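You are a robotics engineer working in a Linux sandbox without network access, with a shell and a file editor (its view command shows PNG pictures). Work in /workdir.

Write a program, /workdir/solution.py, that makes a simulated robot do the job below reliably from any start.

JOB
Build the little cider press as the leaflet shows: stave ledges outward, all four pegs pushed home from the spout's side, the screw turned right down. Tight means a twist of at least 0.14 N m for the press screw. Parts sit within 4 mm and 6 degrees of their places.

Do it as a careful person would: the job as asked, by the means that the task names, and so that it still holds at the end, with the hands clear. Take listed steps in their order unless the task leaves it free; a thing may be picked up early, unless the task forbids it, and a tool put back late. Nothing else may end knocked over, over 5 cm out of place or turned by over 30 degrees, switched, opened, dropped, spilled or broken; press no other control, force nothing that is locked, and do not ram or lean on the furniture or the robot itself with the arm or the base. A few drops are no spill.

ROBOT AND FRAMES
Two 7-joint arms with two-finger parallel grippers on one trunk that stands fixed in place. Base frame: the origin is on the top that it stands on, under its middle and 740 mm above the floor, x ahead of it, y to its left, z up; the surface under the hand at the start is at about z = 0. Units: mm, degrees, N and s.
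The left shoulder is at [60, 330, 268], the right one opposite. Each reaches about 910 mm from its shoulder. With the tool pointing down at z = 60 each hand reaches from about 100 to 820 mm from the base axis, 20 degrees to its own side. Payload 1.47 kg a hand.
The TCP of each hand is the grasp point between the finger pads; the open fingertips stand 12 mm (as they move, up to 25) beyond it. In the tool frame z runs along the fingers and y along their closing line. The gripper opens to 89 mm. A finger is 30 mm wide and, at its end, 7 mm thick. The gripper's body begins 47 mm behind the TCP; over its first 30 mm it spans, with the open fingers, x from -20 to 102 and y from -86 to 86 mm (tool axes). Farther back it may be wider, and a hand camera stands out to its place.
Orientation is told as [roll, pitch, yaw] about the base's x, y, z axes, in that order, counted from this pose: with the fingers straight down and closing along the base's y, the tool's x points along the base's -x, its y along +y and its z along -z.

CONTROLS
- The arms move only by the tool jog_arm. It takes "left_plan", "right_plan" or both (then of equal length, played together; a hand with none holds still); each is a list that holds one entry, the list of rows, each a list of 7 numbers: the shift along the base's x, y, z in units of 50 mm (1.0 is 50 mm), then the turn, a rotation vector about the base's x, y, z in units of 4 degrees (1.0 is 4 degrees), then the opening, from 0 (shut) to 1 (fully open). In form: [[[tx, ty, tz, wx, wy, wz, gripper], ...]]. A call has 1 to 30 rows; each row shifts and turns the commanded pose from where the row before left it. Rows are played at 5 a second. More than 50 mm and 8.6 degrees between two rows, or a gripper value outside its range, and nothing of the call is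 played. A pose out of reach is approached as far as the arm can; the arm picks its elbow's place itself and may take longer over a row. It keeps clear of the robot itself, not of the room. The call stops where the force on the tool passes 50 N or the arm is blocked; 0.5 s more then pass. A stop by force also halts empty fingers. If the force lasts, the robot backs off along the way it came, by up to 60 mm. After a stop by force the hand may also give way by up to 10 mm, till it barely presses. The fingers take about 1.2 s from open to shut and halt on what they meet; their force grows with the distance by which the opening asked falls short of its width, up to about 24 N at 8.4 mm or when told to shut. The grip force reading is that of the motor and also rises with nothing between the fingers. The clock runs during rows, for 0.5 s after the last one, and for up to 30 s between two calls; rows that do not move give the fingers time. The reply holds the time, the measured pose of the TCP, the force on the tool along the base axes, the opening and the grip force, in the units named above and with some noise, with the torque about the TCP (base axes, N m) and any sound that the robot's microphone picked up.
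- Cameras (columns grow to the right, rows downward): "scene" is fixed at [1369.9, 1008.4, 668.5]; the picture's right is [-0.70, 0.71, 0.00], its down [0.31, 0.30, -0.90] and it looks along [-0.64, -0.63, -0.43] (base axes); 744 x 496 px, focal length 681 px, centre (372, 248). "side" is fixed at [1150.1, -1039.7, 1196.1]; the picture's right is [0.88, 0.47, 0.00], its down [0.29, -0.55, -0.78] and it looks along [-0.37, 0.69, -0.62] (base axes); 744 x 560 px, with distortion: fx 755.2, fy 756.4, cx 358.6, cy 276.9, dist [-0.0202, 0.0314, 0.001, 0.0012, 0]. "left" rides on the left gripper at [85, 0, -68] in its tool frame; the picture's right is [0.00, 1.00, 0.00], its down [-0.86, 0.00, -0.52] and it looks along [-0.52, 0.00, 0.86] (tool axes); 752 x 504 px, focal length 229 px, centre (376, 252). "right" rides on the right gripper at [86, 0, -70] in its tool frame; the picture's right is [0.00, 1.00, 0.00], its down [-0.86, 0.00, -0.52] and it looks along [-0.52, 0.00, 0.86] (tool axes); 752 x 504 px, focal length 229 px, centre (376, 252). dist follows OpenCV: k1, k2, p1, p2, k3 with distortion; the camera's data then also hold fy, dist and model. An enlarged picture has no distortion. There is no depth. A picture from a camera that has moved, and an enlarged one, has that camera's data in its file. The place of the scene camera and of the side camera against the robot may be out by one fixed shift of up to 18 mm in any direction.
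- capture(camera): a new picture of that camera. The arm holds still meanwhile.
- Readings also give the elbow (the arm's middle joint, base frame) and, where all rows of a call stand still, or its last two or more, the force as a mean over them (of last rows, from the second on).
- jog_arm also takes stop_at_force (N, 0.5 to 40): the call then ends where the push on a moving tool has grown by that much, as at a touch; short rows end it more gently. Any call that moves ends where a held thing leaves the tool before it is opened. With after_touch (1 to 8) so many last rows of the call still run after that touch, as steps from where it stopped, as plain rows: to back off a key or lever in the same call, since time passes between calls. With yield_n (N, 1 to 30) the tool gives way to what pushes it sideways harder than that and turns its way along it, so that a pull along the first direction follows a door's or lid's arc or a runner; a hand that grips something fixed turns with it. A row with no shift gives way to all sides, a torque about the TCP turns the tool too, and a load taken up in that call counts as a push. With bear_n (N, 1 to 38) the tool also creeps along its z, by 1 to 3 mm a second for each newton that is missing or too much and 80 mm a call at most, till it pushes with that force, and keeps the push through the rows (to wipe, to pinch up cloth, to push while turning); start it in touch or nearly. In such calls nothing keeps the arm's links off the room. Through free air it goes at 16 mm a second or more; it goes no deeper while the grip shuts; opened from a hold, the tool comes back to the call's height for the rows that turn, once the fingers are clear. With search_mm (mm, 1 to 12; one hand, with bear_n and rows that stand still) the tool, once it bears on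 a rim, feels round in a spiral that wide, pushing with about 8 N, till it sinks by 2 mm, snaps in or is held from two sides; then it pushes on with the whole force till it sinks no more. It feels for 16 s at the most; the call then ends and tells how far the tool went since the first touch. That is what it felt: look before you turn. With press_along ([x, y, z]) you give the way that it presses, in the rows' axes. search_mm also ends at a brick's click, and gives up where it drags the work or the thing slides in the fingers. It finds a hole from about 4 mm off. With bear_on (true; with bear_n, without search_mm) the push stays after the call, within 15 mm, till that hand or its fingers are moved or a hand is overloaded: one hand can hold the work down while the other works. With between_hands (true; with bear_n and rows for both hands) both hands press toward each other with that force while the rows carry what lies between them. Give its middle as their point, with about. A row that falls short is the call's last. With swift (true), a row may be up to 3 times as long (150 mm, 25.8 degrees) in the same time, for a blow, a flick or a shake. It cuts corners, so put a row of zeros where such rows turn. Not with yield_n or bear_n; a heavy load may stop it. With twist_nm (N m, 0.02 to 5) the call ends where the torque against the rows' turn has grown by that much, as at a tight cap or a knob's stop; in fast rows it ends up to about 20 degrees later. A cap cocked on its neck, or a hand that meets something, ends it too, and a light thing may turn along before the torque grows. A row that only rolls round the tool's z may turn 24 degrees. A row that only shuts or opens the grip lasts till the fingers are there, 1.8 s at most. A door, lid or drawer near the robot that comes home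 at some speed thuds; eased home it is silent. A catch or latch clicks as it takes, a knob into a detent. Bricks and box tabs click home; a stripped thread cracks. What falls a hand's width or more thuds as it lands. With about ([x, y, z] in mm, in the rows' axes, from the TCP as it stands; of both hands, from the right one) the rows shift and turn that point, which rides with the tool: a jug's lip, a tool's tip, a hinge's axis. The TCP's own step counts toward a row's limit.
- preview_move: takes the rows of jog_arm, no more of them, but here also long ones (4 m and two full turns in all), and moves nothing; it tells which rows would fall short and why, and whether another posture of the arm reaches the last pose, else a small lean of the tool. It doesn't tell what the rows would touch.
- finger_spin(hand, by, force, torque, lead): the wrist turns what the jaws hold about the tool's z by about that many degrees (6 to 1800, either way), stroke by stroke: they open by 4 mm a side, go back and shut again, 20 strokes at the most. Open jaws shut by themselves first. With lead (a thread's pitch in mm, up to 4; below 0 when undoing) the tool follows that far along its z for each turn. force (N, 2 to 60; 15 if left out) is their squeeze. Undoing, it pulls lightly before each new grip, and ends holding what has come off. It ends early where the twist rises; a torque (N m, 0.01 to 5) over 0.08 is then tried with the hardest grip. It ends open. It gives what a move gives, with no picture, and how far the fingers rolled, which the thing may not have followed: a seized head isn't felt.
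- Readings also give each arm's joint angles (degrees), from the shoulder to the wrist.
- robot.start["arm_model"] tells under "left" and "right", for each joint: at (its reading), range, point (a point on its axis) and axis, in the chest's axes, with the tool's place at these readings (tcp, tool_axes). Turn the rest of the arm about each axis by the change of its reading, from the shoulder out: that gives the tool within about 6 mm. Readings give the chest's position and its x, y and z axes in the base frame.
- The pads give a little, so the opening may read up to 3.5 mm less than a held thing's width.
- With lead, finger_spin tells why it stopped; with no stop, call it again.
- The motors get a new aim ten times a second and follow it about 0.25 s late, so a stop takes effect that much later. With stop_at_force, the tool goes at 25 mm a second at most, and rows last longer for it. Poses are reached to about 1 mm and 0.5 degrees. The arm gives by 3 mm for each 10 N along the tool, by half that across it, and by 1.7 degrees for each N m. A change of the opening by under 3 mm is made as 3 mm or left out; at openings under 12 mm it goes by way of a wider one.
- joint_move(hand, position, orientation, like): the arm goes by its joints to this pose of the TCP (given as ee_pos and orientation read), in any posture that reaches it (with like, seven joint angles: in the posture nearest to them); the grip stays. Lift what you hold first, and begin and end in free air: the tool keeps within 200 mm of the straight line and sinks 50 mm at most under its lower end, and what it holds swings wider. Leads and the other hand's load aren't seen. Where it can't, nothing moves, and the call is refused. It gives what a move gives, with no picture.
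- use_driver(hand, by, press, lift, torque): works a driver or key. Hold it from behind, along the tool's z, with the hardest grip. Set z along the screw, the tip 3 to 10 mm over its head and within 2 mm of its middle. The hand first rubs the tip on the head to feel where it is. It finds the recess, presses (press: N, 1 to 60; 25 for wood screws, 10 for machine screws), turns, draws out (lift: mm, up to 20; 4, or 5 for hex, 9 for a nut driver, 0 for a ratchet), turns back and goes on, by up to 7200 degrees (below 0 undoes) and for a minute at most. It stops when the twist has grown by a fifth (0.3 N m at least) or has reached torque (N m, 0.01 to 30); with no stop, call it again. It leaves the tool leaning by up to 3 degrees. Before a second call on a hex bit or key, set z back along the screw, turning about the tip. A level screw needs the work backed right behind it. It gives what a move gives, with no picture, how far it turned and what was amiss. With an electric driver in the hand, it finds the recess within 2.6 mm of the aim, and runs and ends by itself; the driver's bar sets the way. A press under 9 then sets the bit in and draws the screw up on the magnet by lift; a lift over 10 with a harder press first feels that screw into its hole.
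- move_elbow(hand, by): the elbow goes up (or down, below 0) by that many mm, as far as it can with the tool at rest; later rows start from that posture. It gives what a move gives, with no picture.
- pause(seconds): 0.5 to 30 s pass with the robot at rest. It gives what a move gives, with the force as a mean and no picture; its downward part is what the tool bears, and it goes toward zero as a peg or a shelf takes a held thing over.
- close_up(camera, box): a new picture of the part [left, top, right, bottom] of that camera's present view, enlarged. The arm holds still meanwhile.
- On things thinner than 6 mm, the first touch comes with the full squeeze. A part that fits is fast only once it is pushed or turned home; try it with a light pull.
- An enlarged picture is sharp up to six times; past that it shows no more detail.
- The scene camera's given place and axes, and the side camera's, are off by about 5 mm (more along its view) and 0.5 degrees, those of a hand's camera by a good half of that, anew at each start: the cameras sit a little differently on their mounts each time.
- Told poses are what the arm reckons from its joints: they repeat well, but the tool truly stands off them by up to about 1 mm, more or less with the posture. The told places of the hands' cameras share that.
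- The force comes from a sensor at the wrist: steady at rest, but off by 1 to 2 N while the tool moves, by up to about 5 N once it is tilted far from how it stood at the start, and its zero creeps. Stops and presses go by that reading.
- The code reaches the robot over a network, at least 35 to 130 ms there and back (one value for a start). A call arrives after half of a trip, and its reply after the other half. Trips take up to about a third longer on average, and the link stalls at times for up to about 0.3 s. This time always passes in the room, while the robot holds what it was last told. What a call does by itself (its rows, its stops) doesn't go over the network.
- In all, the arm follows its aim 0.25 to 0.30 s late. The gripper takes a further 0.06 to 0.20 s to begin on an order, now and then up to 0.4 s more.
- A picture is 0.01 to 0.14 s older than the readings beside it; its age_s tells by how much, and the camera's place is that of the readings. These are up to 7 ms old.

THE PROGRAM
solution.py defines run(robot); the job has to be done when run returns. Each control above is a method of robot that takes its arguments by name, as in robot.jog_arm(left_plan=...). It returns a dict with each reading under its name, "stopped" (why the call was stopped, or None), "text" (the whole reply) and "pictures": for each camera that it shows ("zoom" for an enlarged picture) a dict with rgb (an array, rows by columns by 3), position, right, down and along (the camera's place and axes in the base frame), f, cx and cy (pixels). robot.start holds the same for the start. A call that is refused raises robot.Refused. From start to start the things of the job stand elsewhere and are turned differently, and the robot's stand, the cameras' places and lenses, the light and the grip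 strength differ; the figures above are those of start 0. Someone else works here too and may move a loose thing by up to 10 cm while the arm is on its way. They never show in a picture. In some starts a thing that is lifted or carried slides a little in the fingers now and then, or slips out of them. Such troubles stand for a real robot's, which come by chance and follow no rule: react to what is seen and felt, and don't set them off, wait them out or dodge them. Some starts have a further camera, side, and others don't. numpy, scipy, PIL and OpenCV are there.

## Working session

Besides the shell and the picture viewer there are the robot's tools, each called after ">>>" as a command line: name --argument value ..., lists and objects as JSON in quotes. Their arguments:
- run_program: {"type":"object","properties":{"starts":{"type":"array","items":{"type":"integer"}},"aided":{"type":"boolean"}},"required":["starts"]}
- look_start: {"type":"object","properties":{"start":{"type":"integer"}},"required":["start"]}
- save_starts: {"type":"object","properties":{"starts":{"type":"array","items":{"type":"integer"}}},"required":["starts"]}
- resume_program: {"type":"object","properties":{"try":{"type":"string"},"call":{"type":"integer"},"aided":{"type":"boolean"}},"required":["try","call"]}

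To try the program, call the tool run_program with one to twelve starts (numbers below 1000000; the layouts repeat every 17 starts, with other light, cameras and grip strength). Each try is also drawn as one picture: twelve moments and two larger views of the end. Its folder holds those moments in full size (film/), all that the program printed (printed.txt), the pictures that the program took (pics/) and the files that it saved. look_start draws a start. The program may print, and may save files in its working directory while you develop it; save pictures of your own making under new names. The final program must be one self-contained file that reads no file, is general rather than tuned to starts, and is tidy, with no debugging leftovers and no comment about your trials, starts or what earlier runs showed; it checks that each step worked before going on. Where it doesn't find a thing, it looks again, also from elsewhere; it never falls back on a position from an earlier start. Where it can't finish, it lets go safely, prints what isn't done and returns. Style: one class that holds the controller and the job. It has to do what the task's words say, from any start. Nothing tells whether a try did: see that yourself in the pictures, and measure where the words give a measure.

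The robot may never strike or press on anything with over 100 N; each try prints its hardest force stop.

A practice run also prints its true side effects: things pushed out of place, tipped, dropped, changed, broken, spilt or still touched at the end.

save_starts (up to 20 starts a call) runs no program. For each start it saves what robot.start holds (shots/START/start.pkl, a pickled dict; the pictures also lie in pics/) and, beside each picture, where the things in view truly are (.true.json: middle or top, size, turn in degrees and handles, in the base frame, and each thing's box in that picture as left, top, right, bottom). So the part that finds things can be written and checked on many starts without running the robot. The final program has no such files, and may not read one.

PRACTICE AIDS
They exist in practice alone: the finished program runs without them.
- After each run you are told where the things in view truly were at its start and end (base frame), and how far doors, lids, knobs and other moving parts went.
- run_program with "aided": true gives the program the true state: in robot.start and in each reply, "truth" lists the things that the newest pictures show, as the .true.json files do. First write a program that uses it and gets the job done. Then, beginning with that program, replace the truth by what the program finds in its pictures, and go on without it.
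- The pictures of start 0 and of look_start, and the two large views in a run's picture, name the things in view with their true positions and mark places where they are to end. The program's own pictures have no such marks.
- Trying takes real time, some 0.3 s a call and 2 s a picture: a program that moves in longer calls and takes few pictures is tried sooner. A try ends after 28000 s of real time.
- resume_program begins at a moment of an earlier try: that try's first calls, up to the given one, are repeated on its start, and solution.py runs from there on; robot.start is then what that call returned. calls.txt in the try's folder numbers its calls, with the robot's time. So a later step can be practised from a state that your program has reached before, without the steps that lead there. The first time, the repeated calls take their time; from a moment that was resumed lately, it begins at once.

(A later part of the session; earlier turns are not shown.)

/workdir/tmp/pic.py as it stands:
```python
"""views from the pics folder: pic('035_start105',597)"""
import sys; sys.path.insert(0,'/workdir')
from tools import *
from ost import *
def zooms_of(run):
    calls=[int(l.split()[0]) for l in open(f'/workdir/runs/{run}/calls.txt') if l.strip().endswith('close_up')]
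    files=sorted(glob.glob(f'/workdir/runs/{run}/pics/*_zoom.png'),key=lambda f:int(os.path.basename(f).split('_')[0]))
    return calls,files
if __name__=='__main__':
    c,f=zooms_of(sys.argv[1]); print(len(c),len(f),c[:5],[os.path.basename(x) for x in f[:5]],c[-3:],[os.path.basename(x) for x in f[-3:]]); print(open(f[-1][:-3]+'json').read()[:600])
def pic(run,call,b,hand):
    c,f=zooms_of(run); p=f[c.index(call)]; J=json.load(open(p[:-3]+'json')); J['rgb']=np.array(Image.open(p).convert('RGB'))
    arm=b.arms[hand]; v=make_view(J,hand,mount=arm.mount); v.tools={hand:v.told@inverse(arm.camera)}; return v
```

```bash
cd /workdir && sed -n 480,668p src/e_job.py
```

```text
        place = self.arms[part.hand].aim[:3, 3] if part.hand else middle(part)
        spots = sorted((np.array([*spot, 0.0]) for spot in SEARCH_SPOTS), key=lambda s: np.linalg.norm(s - place))
        self.unsearched = [place, *(self.unsearched or spots)]
        self.parts = [other for other in self.parts if other is not part]

    def note_miss(self, part, grip):
        """Remembers a grip that failed; after several, the part is sought anew."""
        part.misses.append(grip.pose)
        if len(part.misses) > 3:
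            self.lose(part)

    def note_touch(self, arm):
        """Remembers as an obstacle what the open fingertips came down on."""
        ends = np.mgrid[-15:16:1.5, arm.gap / 2:arm.gap / 2 + 7:1.4, :1].reshape(3, -1).T + fingertip(arm.gap) * Z
        points = carry(self.tool(arm), np.r_[ends, ends * [1, -1, 1]])
        points[:, 2] = points[:, 2].min() + 1
        self.clutter = np.r_[self.clutter, points]

    def inspect(self, arm, part, grip):
        """Measures a loose part from two places, and ends facing it with the fingers open."""
        tree, views = self.obstacles()[1], []
        front = part.pose @ grip.pose @ shift(-50 * Z)
        for offset in ([-60, 45, -25], [-60, -45, -25], [-75, 0, -25], [0, 60, 0], [0, -60, 0], [0, 0, -30]):
            aside = front @ shift(offset)
            room = min(self.room(arm, aside, tree), self.room(arm, between(aside, front, 0.5), tree) + 8)
            if room > 15 and postures(arm, [aside, aside, front, part.pose @ grip.pose]):
                break
        arm.gap = min(grip.width + SPARE_GAP, FULL_GAP)
        self.travel(arm, aside, front, part.pose @ grip.pose)
        views.append(self.look(arm, cloud(part)))
        self.move(arm, front, 20)
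        views.append(self.look(arm, cloud(part)))
        if measure(part, views, self.blockers(arm), self.rng) < 0.53:
            self.doubts.append(middle(part))
            self.lose(part)
            raise RuntimeError(f"the {part.name} is not where it was")

    def take(self, part, planner):
        """Looks at the part, plans again where that shows it otherwise, and lifts it."""
        for _ in range(3):
            square(part)
            choice, expected = planner(), part.pose
            if not choice:
                self.doubts.append(middle(part))
                self.lose(part)
                raise RuntimeError(f"the {part.name} cannot be gripped")
            self.inspect(choice.arm, part, choice.grip)
            square(part)
            if close(expected @ choice.grip.pose, part.pose @ choice.grip.pose, 6, 8):
                break
        else:
            raise RuntimeError(f"the {part.name} could not be measured")
        arm, tool = choice.arm, part.pose @ choice.grip.pose
        self.move(arm, tool @ shift(-45 * Z))
        self.jog(arm, (tool, 5), stop_at_force=5)
        error = carry(inverse(self.tool(arm)), tool[:3, 3])
        landed = not self.reading["stopped"] or error[2] < choice.grip.spare + 0.5
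        if landed:
            self.set_gap(arm, 0)
        else:
            self.note_touch(arm)
        if not -4 < self.reading[arm.hand + "_finger_gap"] - choice.grip.width < 1.5 or not landed:
            self.withdraw(arm, choice.grip.width + SPARE_GAP)
            self.note_miss(part, choice.grip)
            raise RuntimeError(f"the fingers did not close on the {part.name}")
        part.source = make_seat(part.name, part.pose, 0, 45, None)
        part.pose = part.gripped = shift(error * [1, 0, 1]) @ inverse(choice.grip.pose)
        part.hand = arm.hand
        if not self.lift(arm, part):
            self.jog(arm, (tool, 3), stop_at_force=4)
            self.let_go(arm, part)
            self.note_miss(part, choice.grip)
            raise RuntimeError(f"the {part.name} is caught")
        return choice

    def lift(self, arm, part):
        """Lifts the gripped part in stages; tells whether it weighs no more than it should."""
        start, idle, weight = arm.aim, self.reading[arm.hand + "_ft_force"][2], WEIGHTS[part.name]
        return all(self.jog(arm, (shift(height * Z) @ start, step), stop_at_force=weight + 6)
                   and idle - self.reading[arm.hand + "_ft_force"][2] < weight + 2.5
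                   for height, step in ((8, 2), (45, 5)))

    def withdraw(self, arm, gap):
        self.set_gap(arm, gap)
        self.jog(arm, (arm.aim @ shift(-10 * Z), 5), (arm.aim @ shift(-50 * Z), 20))

    def let_go(self, arm, part):
        part.pose, part.hand = self.tool(arm) @ part.pose, None
        self.withdraw(arm, self.reading[arm.hand + "_finger_gap"] + 9)

    def measure_guides(self, arm, guides, views):
        """Measures the parts that the held part goes into; the rest of the press follows them."""
        if not guides:
            return
        trials = [changed(guide) for guide in guides]
        others = [other for other in self.blockers(arm) if not any(other is guide for guide in guides)]
        fit(views, [(trials, HOST_SLACK)], (3, 2, 1.5, 1, 0.7, 0.5, 0.4, 0.3), others)
        if min(support(trial, views, others + trials) for trial in trials) < 0.4:
            self.survey_again(self.parts[0].pose[:3, 3])
            raise RuntimeError(f"the {guides[0].name} is not where it was")
        self.move_press(trials[0].pose @ inverse(guides[0].pose))

    def measure_held(self, arm, part, guides):
        """Looks at the held part, with the hand camera and from afar, and measures how it sits in the fingers."""
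        others = [other for other in self.blockers(arm) if other is not part]
        points = carry(self.tool(arm) @ part.pose, part.shape.cloud)
        views = [self.look(arm, points, 25), *self.views_from_afar(points, guides, [part, *others])]
        measure_slide(part, views, others, [part.source.pose @ inverse(part.gripped), self.tool(arm)])

    def press(self):
        """The bed and the parts that are built onto it."""
        return [part for part in self.parts if part.seat or part.name == "bed"]

    def move_press(self, motion):
        for part in self.press():
            part.pose = motion @ part.pose

    def guides_of(self, seat):
        """The parts that lead a part into that seat."""
        return [part for part in self.parts if part.name == ("upright" if seat.name == "beam" else seat.host)]

    def peek(self, arm, guides, tool, last):
        """A shift from the pose, often none, that lets the hand camera see enough of the guides."""
        tree, others, choices = self.obstacles()[1], self.blockers(arm), []
        across = self.parts[0].pose[:3, 1]
        across = heading(across * np.sign(across @ (arm.points[0] - tool[:3, 3])))
        ways = [110 * level(across + a) + z * Z for z in (10, 70) for a in (0, 180, 45, -45, 135, -135, 90, -90)]
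        needed = min(self.room(arm, tool, tree) - 2, 10)
        for way in [0 * Z, *ways]:
            pose = shift(way) @ tool
            if (min(self.room(arm, shift(share * way) @ tool, tree) for share in np.linspace(0, 1, 6)) > needed
                    and postures(arm, [pose, tool, last])):
                view = SimpleNamespace(pose=pose @ arm.camera, lens=arm.lens, image=np.zeros(arm.size[::-1]),
                                       tools={arm.hand: pose})
                choices.append((min([200] + [len(edges_in(view, guide, others)[0]) for guide in guides]), way))
                if choices[-1][0] == 200:
                    break
        return shift(max(choices, key=lambda choice: choice[0], default=(0, 0 * Z))[1])

    def insert(self, arm, part, seat, twin):
        """Brings the held part into its seat, looking at both before each try."""
        guides, place = self.guides_of(seat), lambda back: self.seated(seat, back, twin)
        holding = lambda back: place(back) @ inverse(part.pose)
        way, peek = place(0)[:3, 3] - place(1)[:3, 3], self.peek(arm, guides, holding(seat.clear), holding(seat.short))
        lead = carry(place(0), part.shape.cloud) @ way
        tip = part.shape.cloud[lead > lead.max() - 2].mean(0)
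        self.travel(arm, peek @ holding(seat.clear), holding(seat.clear), holding(seat.short))
        for offset in seat.feel:
            views = [self.look(arm, carry(guide.pose, guide.shape.points)) for guide in guides]
            self.measure_guides(arm, guides, views)
            self.measure_held(arm, part, guides)
            if not close(arm.aim, holding(seat.clear), 3, 3):
                self.move(arm, holding(seat.clear), 10)
            near = self.jog(arm, (holding(seat.entry + 6), 5), stop_at_force=4)
            if near:
                views.append(self.look(arm, carry(self.tool(arm) @ part.pose, part.shape.cloud), 25))
                self.measure_guides(arm, guides, views)
                if self.enter(arm, part, seat, twin @ shift(offset), tip):
                    return
            if not self.jog(arm, (shift(-10 * way) @ arm.aim, 3), (shift(-8 * way) @ holding(seat.clear), 8),
                            stop_at_force=9):
                return
            if not near and offset is not seat.feel[0]:
                break
            self.move(arm, peek @ holding(seat.clear), 20)
        arm.shunned.append(holding(seat.short))
        self.survey_again(place(0)[:3, 3])
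        raise RuntimeError(f"the {part.name} did not go into its place")

    def enter(self, arm, part, seat, twin, tip):
        """Lines the held part up just before its seat and pushes it in gently; tells whether it went in."""
        place = lambda back: self.seated(seat, back, twin)
        way, poised = place(0)[:3, 3] - place(1)[:3, 3], place(seat.entry + 3.5)
        steered = lambda: shift(carry(poised, tip) - carry(self.tool(arm) @ part.pose, tip)) @ arm.aim
        self.jog(arm, (steered(), 2), stop_at_force=4)
        aim = between(arm.aim, steered(), 0.7)
        legs = [(seat.entry + 2, 2), (seat.entry - 4, 1), (seat.short + 3, 4), (seat.short - seat.beyond, 1)]
        self.jog(arm, *((shift((seat.entry + 3.5 - back) * way) @ aim, step)
                        for back, step in legs[2 * (seat.entry == 0):]), stop_at_force=4)
        return (carry(place(seat.short), tip) - carry(self.tool(arm) @ part.pose, tip)) @ way < seat.leeway

    def push_home(self, peg):
        """Pushes a peg fully in with the edge of the shut fingers."""
        points, tree = self.obstacles(peg)
        home, choices = self.seated(peg.seat), []
        way, end = home[:3, 2], carry(home, -20 * Z)
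        for arm, tilt, roll in itertools.product(self.arms.values(), (25, 35, 45, 15), (0, 90, -90, 180)):
            tool = pointing_down(0 * Z, heading(way), -tilt) @ turn(roll * Z)
            edge = np.round(unit(way @ tool[:3, :2])) * [15, 7.2]
```

```bash
cd /workdir && cat src/b_vision.py; cat tmp/t13.py
```

```text
# ------------------------------------------------------------------------------- views

def make_view(picture, camera, tools=None, mount=None):
    """A picture with its camera's pose; tools holds the tool poses when it was taken."""
    u, _, vt = np.linalg.svd(np.array([picture["right"], picture["down"], picture["along"]]).T)
    told = shift(picture["position"])
    told[:3, :3] = u @ vt
    lens = np.array([[picture["f"], 0, picture["cx"] - 0.5],
                     [0, picture["f"], picture["cy"] - 0.5], [0, 0, 1]])
    image = cv2.GaussianBlur(np.asarray(picture["rgb"], np.float32), (0, 0), 0.7)
    return SimpleNamespace(camera=camera, told=told, pose=told if mount is None else told @ mount,
                           lens=lens, image=image, tools=tools)


def project(view, points):
    """Pixel positions of points, and their depths."""
    seen = (points - view.pose[:3, 3]) @ view.pose[:3, :3] @ view.lens.T
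    return seen[..., :2] / np.maximum(seen[..., 2:], 1.0), seen[..., 2]


def in_frame(view, pixels, depths, border=4):
    height, width = view.image.shape[:2]
    return ((pixels > border) & (pixels < [width - border, height - border])).all(-1) & (depths > 20)


def framing(camera, size, points, border):
    """The box in a camera's picture of that size that takes in the points, with a border in mm."""
    pixels, depths = project(camera, points)
    spare = border * camera.lens[0, 0] / depths.clip(40)[:, None]
    low, high = (pixels - spare).min(0).clip(0, size), (pixels + spare).max(0).clip(0, size)
    extent = size * max(*(high - low) / size, 1 / 6)
    corner = ((low + high - extent) / 2).clip(0, size - extent)
    return np.r_[corner, corner + extent].round()


def pose_in(view, part):
    return view.tools[part.hand] @ part.pose if part.hand else part.pose


def unhidden(view, points, others):
    """Which of the points lie in the picture and behind none of the other parts."""
    shown = in_frame(view, *project(view, points))
    for other in others if shown.any() else ():
        back = inverse(pose_in(view, other))
        own, eye = carry(back, points), carry(back, view.pose[:3, 3])
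        near = shown & (np.linalg.norm(np.cross(unit(own - eye), other.shape.middle - eye), axis=1)
                        < other.shape.radius)
        if near.any():
            shown[near] = ~hidden(other.shape, eye, own[near])
    return shown


def edges_in(view, part, others=()):
    """The part's edge samples that the view should show: their indices and base positions."""
    pose = pose_in(view, part)
    index = visible_edges(part.shape, carry(inverse(pose), view.pose[:3, 3]))
    points = carry(pose, part.shape.points[index])
    shown = unhidden(view, points, [other for other in others if other is not part])
    return index[shown], points[shown]


def mottling(part, views, others):
    """The share of the part's plain faces where the pictures show sharp edges."""
    inner = cKDTree(part.shape.points).query(part.shape.skin)[0] > 4
    points, normals = carry(part.pose, part.shape.skin[inner]), part.shape.skin_normals[inner] @ part.pose[:3, :3].T
    marked = [np.zeros(30)]
    for view in views:
        facing = points[(unit(view.pose[:3, 3] - points) * normals).sum(1) > 0.5]
        pixels, depths = project(view, facing[unhidden(view, facing, [part, *others])])
        if len(pixels):
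            window = np.ones([2 + int(2.5 * view.lens[0, 0] / depths.mean())] * 2)
            spread = cv2.morphologyEx(np.log(view.image + 15.0), cv2.MORPH_GRADIENT, window)
            marked.append(spread[tuple(np.int32(pixels + 0.5).T[::-1])].max(1) > 0.4)
    return np.concatenate(marked).mean()


def match_edges(view, points, tangents, reach):
    """Looks across each edge sample, within about its reach in pixels, for an edge in the picture.

    Returns the directions looked along, the offsets found (pixels) and their weights.
    """
    pixels = project(view, points)[0]
    along = unit(project(view, points + 0.1 * tangents)[0] - pixels)
    across = np.c_[-along[:, 1], along[:, 0]]
    half = np.ceil(max(3, 2.5 * np.median(reach), 1.5 * reach.max()))
    offsets = np.arange(-half - 1, half + 1.01, 0.5)
    profile = 0
    for slide in (-1.5, 0, 1.5):
        where = ((pixels + slide * along)[:, None] + offsets[:, None] * across[:, None]).astype(np.float32)
        profile = profile + cv2.remap(view.image, where, None, cv2.INTER_LINEAR,
                                      borderMode=cv2.BORDER_REPLICATE) / 3
    change, offsets = profile[:, 4:] - profile[:, :-4], offsets[2:-2]
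    slope = np.linalg.norm(change, axis=2)
    contrast = np.linalg.norm(change / (profile[:, 4:] + profile[:, :-4] + 30), axis=2)
    peak = np.zeros(slope.shape, bool)
    peak[:, 1:-1] = (slope[:, 1:-1] >= slope[:, :-2]) & (slope[:, 1:-1] > slope[:, 2:])
    merit = (peak * (contrast > 0.012) * contrast / (contrast + 0.05)
             * np.exp(-0.5 * (offsets / reach[:, None]) ** 2))
    rows, best = np.arange(len(points)), merit.argmax(1).clip(1, len(offsets) - 2)
    before, at, after = (slope[rows, best + k] for k in (-1, 0, 1))
    refinement = 0.25 * (before - after) / np.minimum(before - 2 * at + after, -1e-9)
    return across, offsets[best] + refinement.clip(-0.5, 0.5), merit[rows, best]


def edge_residuals(view, part, index, reach):
    """Per sample: base position, the direction (per mm) it is measured in, error (mm), weight."""
    pose = pose_in(view, part)
    points = carry(pose, part.shape.points[index])
    pixels, depths = project(view, points)
    scale = view.lens[0, 0] / depths
    across, offsets, weights = match_edges(view, points, part.shape.tangents[index] @ pose[:3, :3].T,
                                           np.maximum(reach * scale, 0.8))
    gradients = np.stack([((project(view, points + 0.01 * axis)[0] - pixels) * across).sum(1)
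                          for axis in np.eye(3)], 1) / (0.01 * scale[:, None])
    return points, gradients, offsets / scale, weights


def edge_matches(part, views, others):
    """For each edge sample that the views should show, how well they do, from 0 to 1."""
    shown = [(view, edges_in(view, part, others)[0]) for view in views]
    return np.concatenate([[]] + [edge_residuals(view, part, index, 0.6)[3] for view, index in shown if len(index)])


def support(part, views, others=()):
    """How well, on average, the pictures show the part's edges where its pose puts them."""
    matches = edge_matches(part, views, others)
    return matches.sum() / (len(matches) + 20)


def evidence(part, views, others=()):
    """How many more of the part's edges show than would by chance; compares rival poses."""
    return (edge_matches(part, views, others) - 0.3).sum()


def pivot(part):
    """The frame that a part's errors are told in: its middle, or the pads that hold it."""
    return shift(PADS) if part.hand else part.pose @ shift(part.shape.middle)


def fit(views, groups, reaches, others=(), cameras=()):
    """Moves parts, and corrects cameras, until model edges lie on the pictures' edges.

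    groups lists (parts, slack) and cameras lists (views, slack); the members of one entry share
    one correction. A slack gives the expected error in own axes: three shifts, three turns.
    """
    slack = np.maximum(np.array([s for _, s in [*groups, *cameras]], float).ravel(), 1e-4)
    moved = np.zeros(len(slack))
    members = [(g, part) for g, (parts, _) in enumerate(groups) for part in parts]
    blockers = [part for _, part in members] + list(others)
    shown = {}
    for round_, reach in enumerate(reaches):
        jacobians, errors, weights = [], [], []
        pivots = [pivot(parts[0]) for parts, _ in groups]
        for k, (view, (g, part)) in enumerate(itertools.product(views, members)):
            if round_ % 3 == 0:
                shown[k] = edges_in(view, part, blockers)[0]
            if not len(shown[k]):
                continue
            points, gradients, error, weight = edge_residuals(view, part, shown[k], reach)
            jacobian = np.zeros((len(points), len(slack)))
            frames = [(g, view.tools[part.hand] @ pivots[g] if part.hand else pivots[g], 1)]
            frames += [(len(groups) + c, view.pose, -1) for c, (shared, _) in enumerate(cameras)
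                       if any(view is member for member in shared)]
            for column, frame, sign in frames:
                turning = np.radians(np.cross(points - frame[:3, 3], gradients))
                jacobian[:, 6 * column:6 * column + 6] = sign * np.c_[gradients @ frame[:3, :3],
                                                                      turning @ frame[:3, :3]]
            jacobians.append(jacobian)
            errors.append(error)
            weights.append(weight)
        if not jacobians:
            return
        jacobian, error, weight = (np.concatenate(x) for x in (jacobians, errors, weights))
        step = np.zeros(len(slack))
        for _ in range(5):
            robust = weight / (0.3 + reach) ** 2 / (1 + ((error - jacobian @ step) / (0.6 * reach)) ** 2)
            step = np.linalg.solve(jacobian.T @ (jacobian * robust[:, None]) + np.diag(slack ** -2),
                                   jacobian.T @ (robust * error) - moved / slack ** 2)
        moved += step
        motions = [shift(own[:3]) @ turn(own[3:]) for own in step.reshape(-1, 6)]
        for g, part in members:
            part.pose = pivots[g] @ motions[g] @ inverse(pivots[g]) @ part.pose
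        for (shared, _), motion in zip(cameras, motions[len(groups):]):
            for view in shared:
                view.pose = view.pose @ motion


# ------------------------------------------------------------------------------ stereo

def smooth_costs(costs, step_cost=0.12, jump_cost=1.6):
    """Semi-global matching along rows and columns."""
    total = np.zeros_like(costs)
    for axis in (0, 1):
        lines, sums = np.moveaxis(costs, axis, 0), np.moveaxis(total, axis, 0)
        for order in (range(len(lines)), reversed(range(len(lines)))):
            path = np.zeros_like(lines[0])
            for k in order:
                best = np.minimum(path, jump_cost)
                np.minimum(best[:, 1:], path[:, :-1] + step_cost, out=best[:, 1:])
                np.minimum(best[:, :-1], path[:, 1:] + step_cost, out=best[:, :-1])
                path = best + lines[k]
                sums[k] += path
                path -= path.min(1, keepdims=True)
    return total


def stereo(views, top=285.0, levels=120):
    """Points seen in the first view, by sweeping level planes through all the views.

    Each point comes with its colour and with whether it is sure and lies on an edge.
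    """
    first = views[0]
    eye, size = first.pose[:3, 3], first.image.shape[1::-1]
    greys = [np.log(view.image @ np.float32([0.35, 0.45, 0.2]) + 12) for view in views]
    details = [cv2.GaussianBlur(g, (0, 0), 0.6) - cv2.GaussianBlur(g, (0, 0), 2.2) for g in greys]
    halve = lambda image: cv2.resize(image, (size[0] // 2, size[1] // 2), interpolation=cv2.INTER_AREA)
    pool = lambda image: cv2.blur(halve(image), (3, 3))
    back = first.pose[:3, :3] @ np.linalg.inv(first.lens)
    nearness = np.linspace(1 / (eye[2] + 15), 1 / (eye[2] - top), levels)
    energy = pool(details[0] ** 2)
    costs = np.zeros((*energy.shape, levels + 1), np.float32)
    for k, plane in enumerate([1 / (eye[2] + 740), *nearness]):
        mismatch = []
        for view, detail in zip(views[1:], details[1:]):
            warp = (view.lens @ view.pose[:3, :3].T
                    @ (np.eye(3) - np.outer(eye - view.pose[:3, 3], plane * Z)) @ back)
            seen = cv2.warpPerspective(detail, warp, size, flags=cv2.INTER_LINEAR | cv2.WARP_INVERSE_MAP)
            mismatch.append(1 - (2 * pool(seen * details[0]) + 4e-5) / (energy + pool(seen ** 2) + 1e-4))
        costs[..., k] = (0.3 * (np.minimum(mismatch[0], mismatch[2]) + np.minimum(mismatch[1], mismatch[3]))
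                         + 0.1 * sum(mismatch))
    best = smooth_costs(costs).argmin(-1)
    within, best = (best > 1) & (best < levels), best.clip(2, levels - 1)
    before, at, after = (np.take_along_axis(costs, best[..., None] + k, -1)[..., 0] for k in (-1, 0, 1))
    exact = best - 1 + np.clip(0.5 * (before - after) / np.maximum(before - 2 * at + after, 1e-6), -0.7, 0.7)
    drop = 1 / (nearness[0] + exact * (nearness[1] - nearness[0]))
    rows, columns = np.indices(best.shape)
    rays = np.stack([2 * columns + 0.5, 2 * rows + 0.5, np.ones(best.shape)], -1) @ back.T
    points = eye - rays * (drop / rays[..., 2])[..., None]
    sure = within & (cv2.blur(at, (3, 3)) < 0.5)
    cv2.filterSpeckles(patches := np.where(sure, best, 0).astype(np.int16), 0, 40, 2)
    tones = np.uint8(np.clip(45 * np.log(cv2.GaussianBlur(first.image, (0, 0), 0.8) + 12.0), 0, 255))
    edge = halve(cv2.Canny(tones, 7, 14, L2gradient=True)) > 0
    return SimpleNamespace(view=first, views=views, points=points, sure=patches > 0, edge=edge,
                           colours=halve(np.float32(first.image)))
import sys; sys.path.insert(0,'tmp')
from pic import *
import tools
for run in sys.argv[1:]:
    st=sorted(glob.glob(f'runs/{run}/state*.pkl'),key=lambda f:int(f.split('state')[1][:-4]))[0]
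    b=state(st[5:-4]); c,f=zooms_of(run); arm=b.arms['left']
    V=[pic(run,k,b,'left') for k in c[5:10]]; H=[]
    for g in sorted(glob.glob(f'runs/{run}/fit*held.pkl'))[:11]:
        v,P,O=tools.loadfit(g[5:])
        if P[0].hand=='left': H.append((v[0],P[0],O))
    for v in V: v.tools={'left':shift([0,0,5000.])}
    F=fingers_part('left',11.); bed=changed(b.parts[0]); near=V+[H[0][0]]; bed2=changed(bed)
    import press
    ei=edges_in
    def edges_in(view,part,others=()): return (np.zeros(0,int),np.zeros((0,3))) if (part.name=='bed' and view is near[-1]) else ei(view,part,others)
    fit(near,[([bed],ON_TABLE_SLACK),([F],[2,0,2,0,0,0])],(2,2,1.5,1,.7,.5,.4,.3,.3),[H[0][1]],cameras=[(near,MOUNT_SLACK)])
    edges_in=ei
    m=inverse(near[0].told)@near[0].pose; R=[]
    for v,q,O in H:
        v.pose=v.told@m; r=changed(q); r.pose=shift([0,0,(q.pose@inverse(q.before))[2,3]])@q.before
        best_of(r,[shift(y*Y)@r.pose for y in(-1,0,1)],np.array([.5,1,1,.2,.2,.2]),[v],O,(1.5,1,.7,.5,.4,.3)); R.append(dif(shift(PADS),r.pose@inverse(q.before)@shift(PADS)))
    print(run[4:],dif(np.eye(4),m),round(support(bed,V),3),'F',F.pose[:3,3],round(support(F,near[-1:]),2),'held',np.median(R,0)[[0,1,3,5]])
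```

```bash
cd /workdir && cat src/d_arm.py
```

```text
# ------------------------------------------------------------------- arms and grippers

DOWN = np.diag([-1.0, 1, -1, 1])
FULL_GAP = 89.0
BODY_BOXES = [[-27, -53, -80, 27, 53, -47], [-40, -55, -230, 40, 55, -80],
              [-60, -17, -125, -30, 17, -79], [35, -17, -135, 111, 17, -65]]
FINGER_BOXES = np.array([[-15, 0, -37, 15, 7.2, -1], [-10, 0, -37, 10, 13.2, -13], [-15, 0, -52, 15, 16, -37],
                         [-11, 0, -85, 11, 34, -47], [-11, 0, -85, 11, 52, -60]])
LINK_RADIUS = 55
BODY_RADIUS = 90


def pose_of(reading, hand):
    pose = shift(reading[hand + "_ee_pos"])
    pose[:3, :3] = Rotation.from_euler("xyz", reading[hand + "_orientation"], degrees=True).as_matrix()
    return pose @ DOWN


def pointing_down(position, yaw, pitch=0):
    return shift(position) @ turn(yaw * Z) @ turn(pitch * Y) @ DOWN


def between(start, end, share):
    """The pose that far along the straight way from one pose to another."""
    pose = turn(share * turn_between(start, end), start[:3, 3]) @ start
    return shift(share * (end[:3, 3] - start[:3, 3])) @ pose


def make_arm(start, hand):
    """An arm's joints and state.

    aim and gap are what it was last told, mount is how its camera truly sits, body holds the rest
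    of the robot, and shunned lists poses that it failed to get to.
    """
    model, tool = start["arm_model"][hand], pose_of(start, hand)
    chest, home = shift(start["chest position"]), shift(model["tcp"])
    chest[:3, :3], home[:3, :3] = np.transpose(start["chest axes"]), np.transpose(model["tool_axes"])
    limits = np.transpose(model["range"]) + [[9], [-9]]
    limits[0, 3] = 36
    view = make_view(start["pictures"][hand], hand)
    return SimpleNamespace(hand=hand, zero=np.array(model["at"]), limits=limits, home=chest @ home,
                           points=carry(chest, model["point"]), axes=unit(model["axis"] @ chest[:3, :3].T),
                           aim=tool, gap=FULL_GAP, parked=False, mount=np.eye(4), body=None, shunned=[],
                           camera=inverse(tool) @ view.told, lens=view.lens, size=np.array(view.image.shape[1::-1]))


def joints_at(arm, angles):
    """The tool's pose, and a point on each joint's axis and that axis, at these angles."""
    pose, points, axes = np.eye(4), [], []
    for point, axis, change in zip(arm.points, arm.axes, angles - arm.zero):
        points.append(pose[:3, :3] @ point + pose[:3, 3])
        axes.append(pose[:3, :3] @ axis)
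        pose = pose @ turn(change * axis, point)
    return pose @ arm.home, np.array(points), np.array(axes)


def solve_joints(arm, pose, angles):
    """Joint angles near the given ones that reach the pose with the elbow up, or None."""
    for round_ in range(50):
        tool, points, axes = joints_at(arm, angles)
        error = np.r_[(pose[:3, 3] - tool[:3, 3]) / 300, cv2.Rodrigues(pose[:3, :3] @ tool[:3, :3].T)[0].ravel()]
        if round_ > 8 and np.linalg.norm(error) < 2e-3:
            return angles
        jacobian = np.c_[np.cross(axes, tool[:3, 3] - points) / 300, axes].T
        undo = jacobian.T @ np.linalg.inv(jacobian @ jacobian.T + 1e-4 * np.eye(6))
        comfort = (angles.clip(*(arm.limits + [[15], [-15]])) - angles) * 0.5 - angles * [0, 0, 0.3, 0, 0.05, 0, 0]
        step = np.degrees(undo @ error) + (np.eye(7) - undo @ jacobian) @ comfort * (round_ < 20)
        angles = np.clip(angles + step * min(1, 25 / (abs(step).max() + 1e-9)), *arm.limits)
    return None


def postures(arm, poses):
    """Joint angles for each of the poses, such that straight moves join them, or None."""
    wrists = np.array([carry(pose, -247 * Z) for pose in poses]) - arm.points[0]
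    if np.linalg.norm(wrists, axis=1).max() > 725:
        return None
    azimuth, sense = heading(wrists[0]), np.sign(arm.axes[0, 2])
    roll = heading(poses[0][:3, 0] - poses[0][:3, 2] * poses[0][2, 0]) - azimuth
    for extra in (0, -120, 120):
        angles = np.array([sense * azimuth, 10, 0, 90, 0, 80, (extra - sense * roll + 180) % 360 - 180])
        found = []
        for pose in poses:
            angles = solve_joints(arm, pose, angles)
            if angles is None or abs(angles[2]) > 60 or (found and abs(angles - found[-1]).max() > 70):
                break
            found.append(angles)
        else:
            return found
    return None


def roll_left(arm, pose):
    """How far the wrist can roll on clockwise from the pose, seen from behind the tool."""
    angles, sense = postures(arm, [pose]), np.sign(arm.axes[6] @ arm.home[:3, 2])
    return max(sense * (arm.limits[:, 6] - angles[0][6])) if angles else 0


def fingertip(gap):
    """How far the fingertips stand beyond the TCP."""
    return np.sqrt(55 ** 2 - (gap / 2 - 9) ** 2) - 29.9


def gripper_boxes(gap):
    """Rows of (lower corner, upper corner) in the tool frame, for the side where y is positive."""
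    return np.r_[FINGER_BOXES + np.tile([0, gap / 2, fingertip(gap)], 2), BODY_BOXES]


def gripper_part(hand, gap):
    """The gripper without its camera, as a part that can hide others."""
    planes = [np.r_[np.c_[np.eye(3), -corners[3:]], np.c_[-np.eye(3), corners[:3]]] * [1, side, 1, 1]
              for corners in gripper_boxes(gap)[:-2] for side in (1, -1)]
    shape = SimpleNamespace(planes=planes, middle=0 * Z, radius=np.inf)
    return changed(make_part("gripper", np.eye(4), shape), hand=hand)


def fingers_part(hand, gap):
    """The ends of the fingers, as a part whose edges can be fitted."""
    solids = [box(*corners[[0, 3, 1, 4, 2, 5]]) * [1, side, 1] for corners in gripper_boxes(gap)[:2] for side in (1, -1)]
    return changed(make_part("fingers", np.eye(4), make_shape(solids)), hand=hand)


def lowest_point(tool, gap):
    """The height of the gripper's lowest corner."""
    boxes, up = gripper_boxes(gap), tool[2, :3] * [1, -np.sign(tool[2, 1]), 1]
    return tool[2, 3] + np.minimum(boxes[:, :3] * up, boxes[:, 3:] * up).sum(1).min()


def gripper_clearance(tool, gap, points, rank=0, enough=40.0):
    """The distance from the gripper to the nearest point, or to the nearest but rank."""
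    own = (points - tool[:3, 3]) @ tool[:3, :3]
    own[:, 1] = abs(own[:, 1])
    own = own[(abs(own - [25, 0, -102]) < np.array([86, 97, 128]) + enough).all(1)]
    if len(own) <= rank:
        return enough
    boxes = gripper_boxes(gap)[:, None]
    beyond = np.maximum(boxes[..., :3] - own, own - boxes[..., 3:])
    distances = (np.linalg.norm(beyond.clip(0), axis=2) + beyond.max(2).clip(None, 0)).min(0)
    return min(np.partition(distances, rank)[rank], enough)


def skeleton(arm, angles):
    """Points along the arm: six each in the upper arm, forearm, wrist, hand and gripper."""
    tool, points, _ = joints_at(arm, angles)
    corners = np.r_[points[2:5], carry(tool, np.outer([-247, -190, -30], Z))]
    return np.linspace(corners[:-1], corners[1:], 6, axis=1).reshape(-1, 3)


def body_around(arm, other, park):
    """A tree of points in the middle of the arms' stands, of the mast and of the parked other arm."""
    stands = [np.linspace(a.points[1] * [1, 1, 0], a.points[1], 10) for a in (arm, other)]
    mast = np.linspace([-70, 0, 0], [-70, 0, 700], 24)
    return cKDTree(np.concatenate([*stands, mast, skeleton(other, postures(other, [park])[0])]))


def link_clearance(arm, angles, tree):
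    """The distance from the arm's links to the table, the points in the tree and the robot's body."""
    points = skeleton(arm, angles)
    return min(tree.query(points[:-6], distance_upper_bound=120)[0].min(), points[:-6, 2].min(),
               arm.body.query(points[6:])[0].min() - BODY_RADIUS) - LINK_RADIUS


def rows_through(start, poses, gap, step, sweep=8.0):
    """Rows for jog_arm that lead through the poses, at most step mm and sweep degrees each."""
    rows = []
    for end in poses:
        way, angle = end[:3, 3] - start[:3, 3], turn_between(start, end)
        count = int(np.ceil(max(np.linalg.norm(way) / step, np.linalg.norm(angle) / sweep, 0.5)))
        rows += [np.r_[way / 50 / count, angle / 4 / count, gap / FULL_GAP].tolist()] * count
        start = end
    return rows


# ------------------------------------------------------------------------------- grips

def grips_at(point, closing, width, tilts, depths, cost=0.0):
    """Grips on a point of a part, from above its top and tilted about the closing line.

    tilts maps angles to their costs; a depth is how far the fingertips pass the point, and the
    first is the best. A grip's pose is the tool's, in the part's frame; it may fall short by spare.
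    """
    grips = []
    for side, (tilt, tilt_cost), depth in itertools.product((1, -1), tilts.items(), depths):
        for towards in {tilt, -tilt}:
            z = turn(towards * closing)[:3, :3] @ -Z
            pose = shift(point + (depth - fingertip(width)) * z)
            pose[:3, :3] = np.transpose([np.cross(side * closing, z), side * closing, z])
            grips.append(SimpleNamespace(pose=pose, width=width, spare=depth - min(depths),
                                         cost=cost + tilt_cost + 0.4 * abs(depth - depths[0])))
    return grips


def round_grips(point, width, tilts, depths, cost=0.0):
    return [grip for angle in range(0, 180, 15)
            for grip in grips_at(point, level(angle), width, tilts, depths, cost)]


LAST_RESORT = 16
ANY_TILT = {45: 9, 60: 9, 75: 9, 90: 9, 110: 10, 135: 11, 180: 11}
GRIPS = {
    "stave": grips_at(76 * Z, X, 11, {0: 0}, [10, 2])
    + grips_at(62 * Z, X, 11, {45: 6, 60: 6, 75: 6, 90: 7}, [10, 6, 2])
    + grips_at(62 * Z, Y, 27, {60: 7, 75: 6, 90: 7}, [4, 2, 0, -2, -4])
    + [grip for z in (15, 45, 80) for closing, width, depths in ((X, 11, [10, 4]), (Y, 27, [4, 0]))
       for grip in grips_at(z * Z, closing, width, ANY_TILT, depths)],
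    "hoop": [grip for y in (-77, 77) for grip in grips_at(y * Y + 8 * Z, X, 8, {0: 0, 20: 3}, [6, 3, 0])]
    + [grip for a in range(0, 360, 30) for grip in grips_at(58 * level(a) + 8 * Z, level(a), 4, {0: 9}, [6, 2])],
    "plate": round_grips(88 * Z, 30, {0: 0, 30: 4}, [14])
    + round_grips(80 * Z, 30, {45: 6, 60: 7, 90: 8}, [12, 6]),
    "upright": [grip for closing, width in ((Y, 30), (X, 36)) for grip in
                grips_at(162 * Z, closing, width, {0: 0}, [6], 0.2 * (width - 30))
                + grips_at(150 * Z, closing, width, {30: 4, 45: 4.5, 60: 5}, [8, 4, 0])
                + grips_at(120 * Z, closing, width, {60: 6, 75: 6, 90: 6}, [12, 8, 4], 1)
                + grips_at(101 * Z, closing, width, {50: 8, 75: 6, 90: 5}, [12, 8, 4])],
    "beam": [grip for x in (0, -12, 12) for grip in
             grips_at(x * X + 15 * Z, Y, 48, {0: 0, 20: 3}, [9, 4], 0.3 * abs(x))],
    "screw": [grip for angle in (75, 105) for grip in grips_at(-11 * Z, level(angle), 24, {0: 0}, [9, 5])]
    + grips_at(-11 * Z, Y, 24, {0: 3, 45: 6, 60: 7}, [9, 5])
    + grips_at(-40 * Z, X, 13, {75: 8, 90: 8}, [7, 5, 3]),
    "peg": grips_at(-15.5 * Z, Y, 16, {90: 0, 100: 0.5, 105: 0.7, 110: 1, 120: 3}, [6, 4, 2.5])
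    + grips_at(-10 * Z, Y, 16, {90: LAST_RESORT, 100: LAST_RESORT}, [0, -1.5])
    + grips_at(-10 * Z, Y, 16, {0: 8, 45: 8}, [8, 4]) + grips_at(20 * Z, Y, 8.6, ANY_TILT, [5, 3]),
}
GRIPS["upright"] += [changed(grip, pose=turn(180 * X, 101 * Z) @ grip.pose) for grip in GRIPS["upright"]]
```

```bash
cd /workdir && cat src/c_finding.py
```

```text
# ----------------------------------------------------------------------- finding parts

def level_scan(scan):
    """Shifts a scan made with an uncorrected camera so that the table lies at z = 0."""
    heights = scan.points[..., 2][scan.sure]
    counts, bounds = np.histogram(heights, np.arange(-15, 16))
    table = bounds[ndimage.gaussian_filter1d(counts * 1.0, 1.5).argmax()] + 0.5
    scan.points = scan.points - table * Z
    return -table


def tone_mask(scan, tone):
    """Where the picture has the colour of a dark or a light part, and is no drawing on the leaflet."""
    table = np.median(scan.colours[scan.sure & (abs(scan.points[..., 2]) < 4)], axis=0)
    ratio = np.log((scan.colours + 8) / (table + 8))
    brightness, redness = ratio[..., :2].mean(-1), ratio[..., 0] - ratio[..., 1]
    paper = (ratio[..., 2] > np.maximum(ratio[..., 0] + 0.35, 0.4)) & (scan.points[..., 2] > 18)
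    wanted = cv2.blur(np.float32(paper), (41, 41)) < 0.25
    if tone == "dark":
        return wanted & ((brightness < -0.95) | ((brightness < -0.6) & (redness > -0.05)))
    if tone == "light":
        return wanted & (brightness > -0.8) & (abs(redness) < 0.17)
    return wanted


def edge_maps(scan, bins=8):
    """Per direction, how near each pixel of the scan is to a clear edge that runs that way."""
    image = np.log(np.float32(scan.view.image) + 15)
    dx, dy = cv2.Sobel(image, -1, 1, 0, scale=0.25), cv2.Sobel(image, -1, 0, 1, scale=0.25)
    maps = []
    for angle in np.arange(bins) * np.pi / bins:
        across = np.linalg.norm(dy * np.cos(angle) - dx * np.sin(angle), axis=2)
        along = np.linalg.norm(dx * np.cos(angle) + dy * np.sin(angle), axis=2)
        clear = cv2.GaussianBlur(np.maximum(across - 1.5 * along, 0), (0, 0), 0.8)
        near = cv2.GaussianBlur(cv2.dilate(clear / (clear + 0.12), np.ones((2, 2))), (0, 0), 1.3)
        maps.append(cv2.resize(near, scan.sure.shape[::-1], interpolation=cv2.INTER_AREA))
    return np.float32(maps)


def make_scan(views):
    """A stereo scan with its edge maps, where it shows something new, and how high parts may rest."""
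    scan = stereo(views)
    scan.edges, scan.new, scan.ceiling = edge_maps(scan), np.ones(scan.sure.shape, bool), 75
    for view in views:
        view.image = np.uint8(view.image + 0.5)
    return scan


def likeness(scan, wanted, shape, poses, count):
    """How well many poses of a shape agree with a scan's depths, colours and edges."""
    eye, (height, width) = scan.view.pose[:3, 3], scan.sure.shape
    rotations, places = poses[:, :3, :3], poses[:, :3, 3]
    lens = np.diag([0.5, 0.5, 1]) @ scan.view.lens @ scan.view.pose[:3, :3].T
    to_image = np.float32(lens @ rotations).transpose(0, 2, 1)
    origin = np.float32((places - eye) @ lens.T)[:, None]
    towards_eye = np.float32(unit(np.einsum("nd,ndk->nk", eye - places, rotations) - shape.middle))
    depths = np.float32(np.where(scan.sure, (scan.points - eye) @ lens[2], np.nan))

    def look_up(points):
        seen = np.float32(points) @ to_image + origin
        pixels = seen[..., :2] / seen[..., 2:]
        column, row = np.int32(pixels + 0.25).transpose(2, 0, 1)
        inside = (column > 0) & (column < width) & (row > 0) & (row < height)
        row, column = row * inside, column * inside
        return pixels, (row, column), inside, depths[row, column] - seen[..., 2]

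    rng = np.random.default_rng(1)
    some = rng.permutation(len(shape.skin))[:count]
    _, where, inside, behind = look_up(shape.skin[some])
    facing = np.maximum(towards_eye @ np.float32(shape.skin_normals[some]).T, 0)
    closeness = 1 / (1 + (behind / 7) ** 2)
    agrees = np.nan_to_num(np.where(behind < 0, closeness, 1.6 * closeness - 0.6), nan=0.25)
    agrees = np.where(wanted[where], agrees, np.minimum(agrees, 0) - 0.3 * ~(behind < -8))
    skin = (agrees * facing * inside).sum(1) / facing.sum(1)

    some = np.concatenate([visible_edges(shape, shape.middle + 400 * direction)
                           for direction in towards_eye[rng.choice(len(poses), 5)]])
    some = rng.permutation(np.unique(some))[:count]
    pixels, where, inside, behind = look_up(shape.points[some])
    along = look_up(shape.points[some] + shape.tangents[some])[0] - pixels
    direction = np.int32(np.arctan2(along[..., 1], along[..., 0]) * 8 / np.pi + 16.5) % 8
    facing = np.einsum("nd,mkd->knm", towards_eye, np.float32(shape.normals[some]))
    shown = np.where(shape.smooth[some], abs(facing.mean(0)) < 0.3, facing.max(0) > 0.1)
    found = scan.edges[(direction, *where)] * np.nan_to_num(1 / (1 + (behind / 15) ** 2), nan=0.3)
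    return skin + 2 * (found * shown * inside).sum(1) / (shown.sum(1) + 3)


def distinct(poses, scores, shape, limit, share=1):
    """The best poses; at most share of them, turned differently, lie at one place."""
    order = np.argsort(-scores)
    middles = poses[:, :3, 3] + poses[:, :3, :3] @ shape.middle
    crowd, kept = np.zeros(len(poses)), []
    while len(order) and len(kept) < limit:
        kept.append(order[0])
        near = order[np.linalg.norm(middles[order] - middles[order[0]], axis=1) < 12]
        alike = np.linalg.norm(poses[near, :3, :3] - poses[order[0], :3, :3], axis=(1, 2)) < 0.15
        crowd[near] += 1 + share * alike
        order = order[crowd[order] < share]
    return poses[kept], scores[kept]


def propose(scan, name, wanted, rest, only_new, rng, limit):
    """Likely poses of a part in one way of resting, by a random search that narrows down."""
    shape, lookalikes = KINDS[name].shape, KINDS[name].lookalikes
    anchors = scan.points[wanted & scan.sure & (scan.new | (not only_new)) & (scan.points[..., 2] > 6)]
    if len(anchors) < 20:
        return []
    tops = shape.skin[shape.skin_normals @ rest[2, :3] > 0.45]
    poses = np.tile(rest, (40000, 1, 1))
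    poses[:, :3, :3] = Rotation.from_rotvec(rng.uniform(0, 7, (len(poses), 1)) * Z).as_matrix() @ rest[:3, :3]
    poses[:, :3, 3] = (rng.choice(anchors, len(poses))
                       - np.einsum("nij,nj->ni", poses[:, :3, :3], rng.choice(tops, len(poses))))
    underside = poses[:, 2, 3] + (shape.cloud @ rest[2, :3]).min()
    poses = poses[(underside > -8) & (underside < scan.ceiling)]
    if len(poses) < 20:
        return []
    scores = np.concatenate([likeness(scan, wanted, shape, poses[k:k + 5000], 50) for k in range(0, len(poses), 5000)])
    levers = np.maximum((shape.cloud @ rest[:3, :3].T).std(0), 3)
    tipping = 0.5 if rest[2, 2] < 0.99 else KINDS[name].lean / 8
    sway = np.array([tipping, tipping, 1]) / np.hypot(levers[:2].max(), [levers[2], levers[2], levers[:2].min()])
    swaps = np.array([np.eye(4)] * (2 * len(lookalikes) + 1) + [t for t in lookalikes if t[2, 2] > 0])
    for chains, spread in ((12, 7), (10, 6), (8, 4), (6, 4), (4, 3), (3, 2), (2, 2), (2, 1.2), (1, 0.8)):
        best, _ = distinct(poses, scores, shape, chains * limit, (chains + 1) // 2)
        tries = 240 // chains
        poses = np.repeat(best, tries, axis=0) @ rng.choice(swaps, len(best) * tries)
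        sizes = spread * rng.uniform(0.1, 1.2, (len(poses), 1))
        middles = poses[:, :3, 3] + poses[:, :3, :3] @ shape.middle
        middles += rng.normal(size=middles.shape) * sizes * [1, 1, 0.5]
        turns = Rotation.from_rotvec(rng.normal(size=middles.shape) * sizes * sway).as_matrix()
        poses[:, :3, :3] = turns @ poses[:, :3, :3]
        poses[:, :3, 3] = middles - poses[:, :3, :3] @ shape.middle
        poses[::tries] = best
        scores = likeness(scan, wanted, shape, poses, 400 // min(chains, 3))
        winners = scores.reshape(-1, tries).argmax(1) + np.arange(0, len(scores), tries)
        poses, scores = poses[winners], scores[winners]
    return list(zip(*distinct(poses, scores, shape, limit)))


def unexplained(scan, parts, margin=3.5):
    """Where the scan shows something other than the given parts."""
    result = np.ones(scan.sure.shape, bool)
    for part in parts:
        near = np.linalg.norm(scan.points - middle(part), axis=-1) < part.shape.radius + 2 * margin
        result[near] &= depth_inside(part.shape, carry(inverse(part.pose), scan.points[near])) < -margin
    return result


def overlap(part, other):
    """Whether two parts would pass through each other."""
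    if np.linalg.norm(middle(part) - middle(other)) > part.shape.radius + other.shape.radius:
        return False
    return any((depth_inside(a.shape, carry(inverse(a.pose) @ b.pose, b.shape.skin[::5])) > -0.5).mean() > 0.12
               for a, b in ((part, other), (other, part)))


def slack_of(part, size=1.0):
    """How far a first guess of the part's pose may be out; round parts are not spun."""
    tilt = KINDS[part.name].lean if abs(part.pose[2, 2]) > 0.995 else 4
    return size * np.array([3, 3, 3, tilt, tilt, 0 if part.name in ("peg", "plate") else 6])


def best_of(part, poses, slack, views, others, reaches):
    """Fits the part from each of the poses and keeps the best; returns its support."""
    others = [other for other in others if other is not part]
    rivals = [changed(part, pose=pose) for pose in poses]
    for rival in rivals:
        fit(views, [([rival], slack)], reaches, others)
    best = max(rivals, key=lambda rival: evidence(rival, views, others))
    part.pose = best.pose
    return support(best, views, others)


def best_lookalike(part, views, others, reaches=(1.5, 1, 0.7, 0.5)):
    """Gives the part the best of the poses that look alike, and returns its support.

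    A lying stave must also be plain, unlike the slotted rack that has the same width.
    """
    others = [other for other in others if other is not part]
    poses = [part.pose @ t for t in KINDS[part.name].lookalikes]
    poses = [pose for pose in poses if pose[2, 2] > -0.95 or part.pose[2, 2] < -0.95]
    poses.sort(key=lambda pose: -evidence(make_part(part.name, pose), views, others))
    seen = best_of(part, [part.pose] + poses[:2], slack_of(part, 0.5), views, others, reaches)
    return seen - (mottling(part, views, others) if part.name == "stave" and part.pose[2, 2] < 0.9 else 0)


def measure(part, views, others, rng):
    """Fits a part from near its pose, and from poses around that if the fit is poor; returns its support."""
    reaches, start = (3, 2, 1.5, 1, 0.7, 0.5, 0.4), part.pose
    fit(views, [([part], slack_of(part))], reaches, others)
    seen = best_lookalike(part, views, others, (1, 0.7, 0.5, 0.3))
    if seen > 0.62:
        return seen
    poses = [shift(rng.uniform(-5, 5, 3)) @ turn(rng.uniform(-1200, 1200) / part.shape.radius ** 1.2 * Z, middle(part))
             @ start for _ in range(20)]
    best_of(part, [part.pose, *poses], slack_of(part), views, others, reaches)
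    return best_lookalike(part, views, others, (1, 0.7, 0.5, 0.3))


def measure_slide(part, views, others, tools):
    """Fits a held part that may have slid down, or turned, while the tool had either of two poses."""
    then, now = (tool[2, :3] * [-1, 0, -1] for tool in tools)
    slides = 2.5 * np.unique([np.round(a * then + b * now) for a in range(7) for b in range(7 - a)], axis=0)
    slack, best = np.r_[np.maximum(abs(then), abs(now)) + [0.15, 0.5, 0.15], 0.15, 0.2, 0.15], -1
    for widest, every, enough in ((0, 1, 0.58), (4, 1, 0.52), (24, 2, 0.52), (72, 3, 0)):
        poses = [shift(slide) @ turn(angle * Y, PADS) @ part.gripped
                 for angle in range(-widest, widest + 1, 4) for slide in slides[::every]]
        rival, wider = changed(part), [1 + widest / 4, 1, 1 + widest / 24, 1, 8 if widest else 1, 1]
        seen = best_of(rival, poses, slack * wider, views, others, (3, 2, 1.5, 1, 0.7, 0.5))
        if seen > best + 0.06:
            part.pose, best = rival.pose, seen
        if support(part, views[:1], others) > enough:
            break
    fit(views[:1], [([part], [0.3, 0.5, 0, 0.15, 0.2, 0.15])], (1, 0.7, 0.5, 0.4, 0.3), others)


def covers(part, other):
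    """Whether some of the part lies over the other."""
    upper, lower = (carry(p.pose, p.shape.cloud[::3]) for p in (part, other))
    distances, nearest = cKDTree(lower[:, :2]).query(upper[:, :2], distance_upper_bound=2)
    over = np.isfinite(distances)
    return over.sum() > 8 and np.median(upper[over, 2] - lower[nearest[over], 2]) > 0


def find(scans, name, count, known, rng, doubts=()):
    """Up to count parts of a kind that the scans show besides the known parts.

    Later rounds also try fallen poses and old clutter, and ask for less support. doubts lists
    places where a closer look showed no part; a find there needs more.
    """
    found, checked = [], []
    views = [view for scan in scans for view in scan.views]
    for fallen, only_new, needed in ((False, True, 0.5), (True, True, 0.5), (False, False, 0.46), (True, False, 0.39)):
        candidates, lack = [], count - len(found)
        for scan in scans:
            wanted = tone_mask(scan, KINDS[name].tone) & unexplained(scan, known + found)
            for rest in KINDS[name].rests + fallen * KINDS[name].fallen:
                candidates += propose(scan, name, wanted, rest, only_new, rng, lack + 2)
        for pose, score in sorted(candidates, key=lambda c: -c[1])[:3 * lack + 3]:
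            part = make_part(name, pose)
            if score > 0.7 and not any(overlap(part, other) for other in known + found):
                fit(views, [([part], slack_of(part))], (3, 2, 1.5, 1, 0.7, 0.5), known + found)
                if support(part, views, known + found) > 0.3 and cloud(part)[:, 2].min() > -6:
                    doubt = 0.08 * sum(np.linalg.norm(middle(part) - place) < 25 for place in doubts)
                    checked.append((best_lookalike(part, views, known + found) - doubt, score, part))
        for seen, _, part in sorted(checked, key=lambda c: -c[0] - 0.2 * c[1]):
            if len(found) < count and seen > needed and not any(overlap(part, other) for other in known + found):
                found.append(part)
        if len(found) == count:
            break
    return found
```

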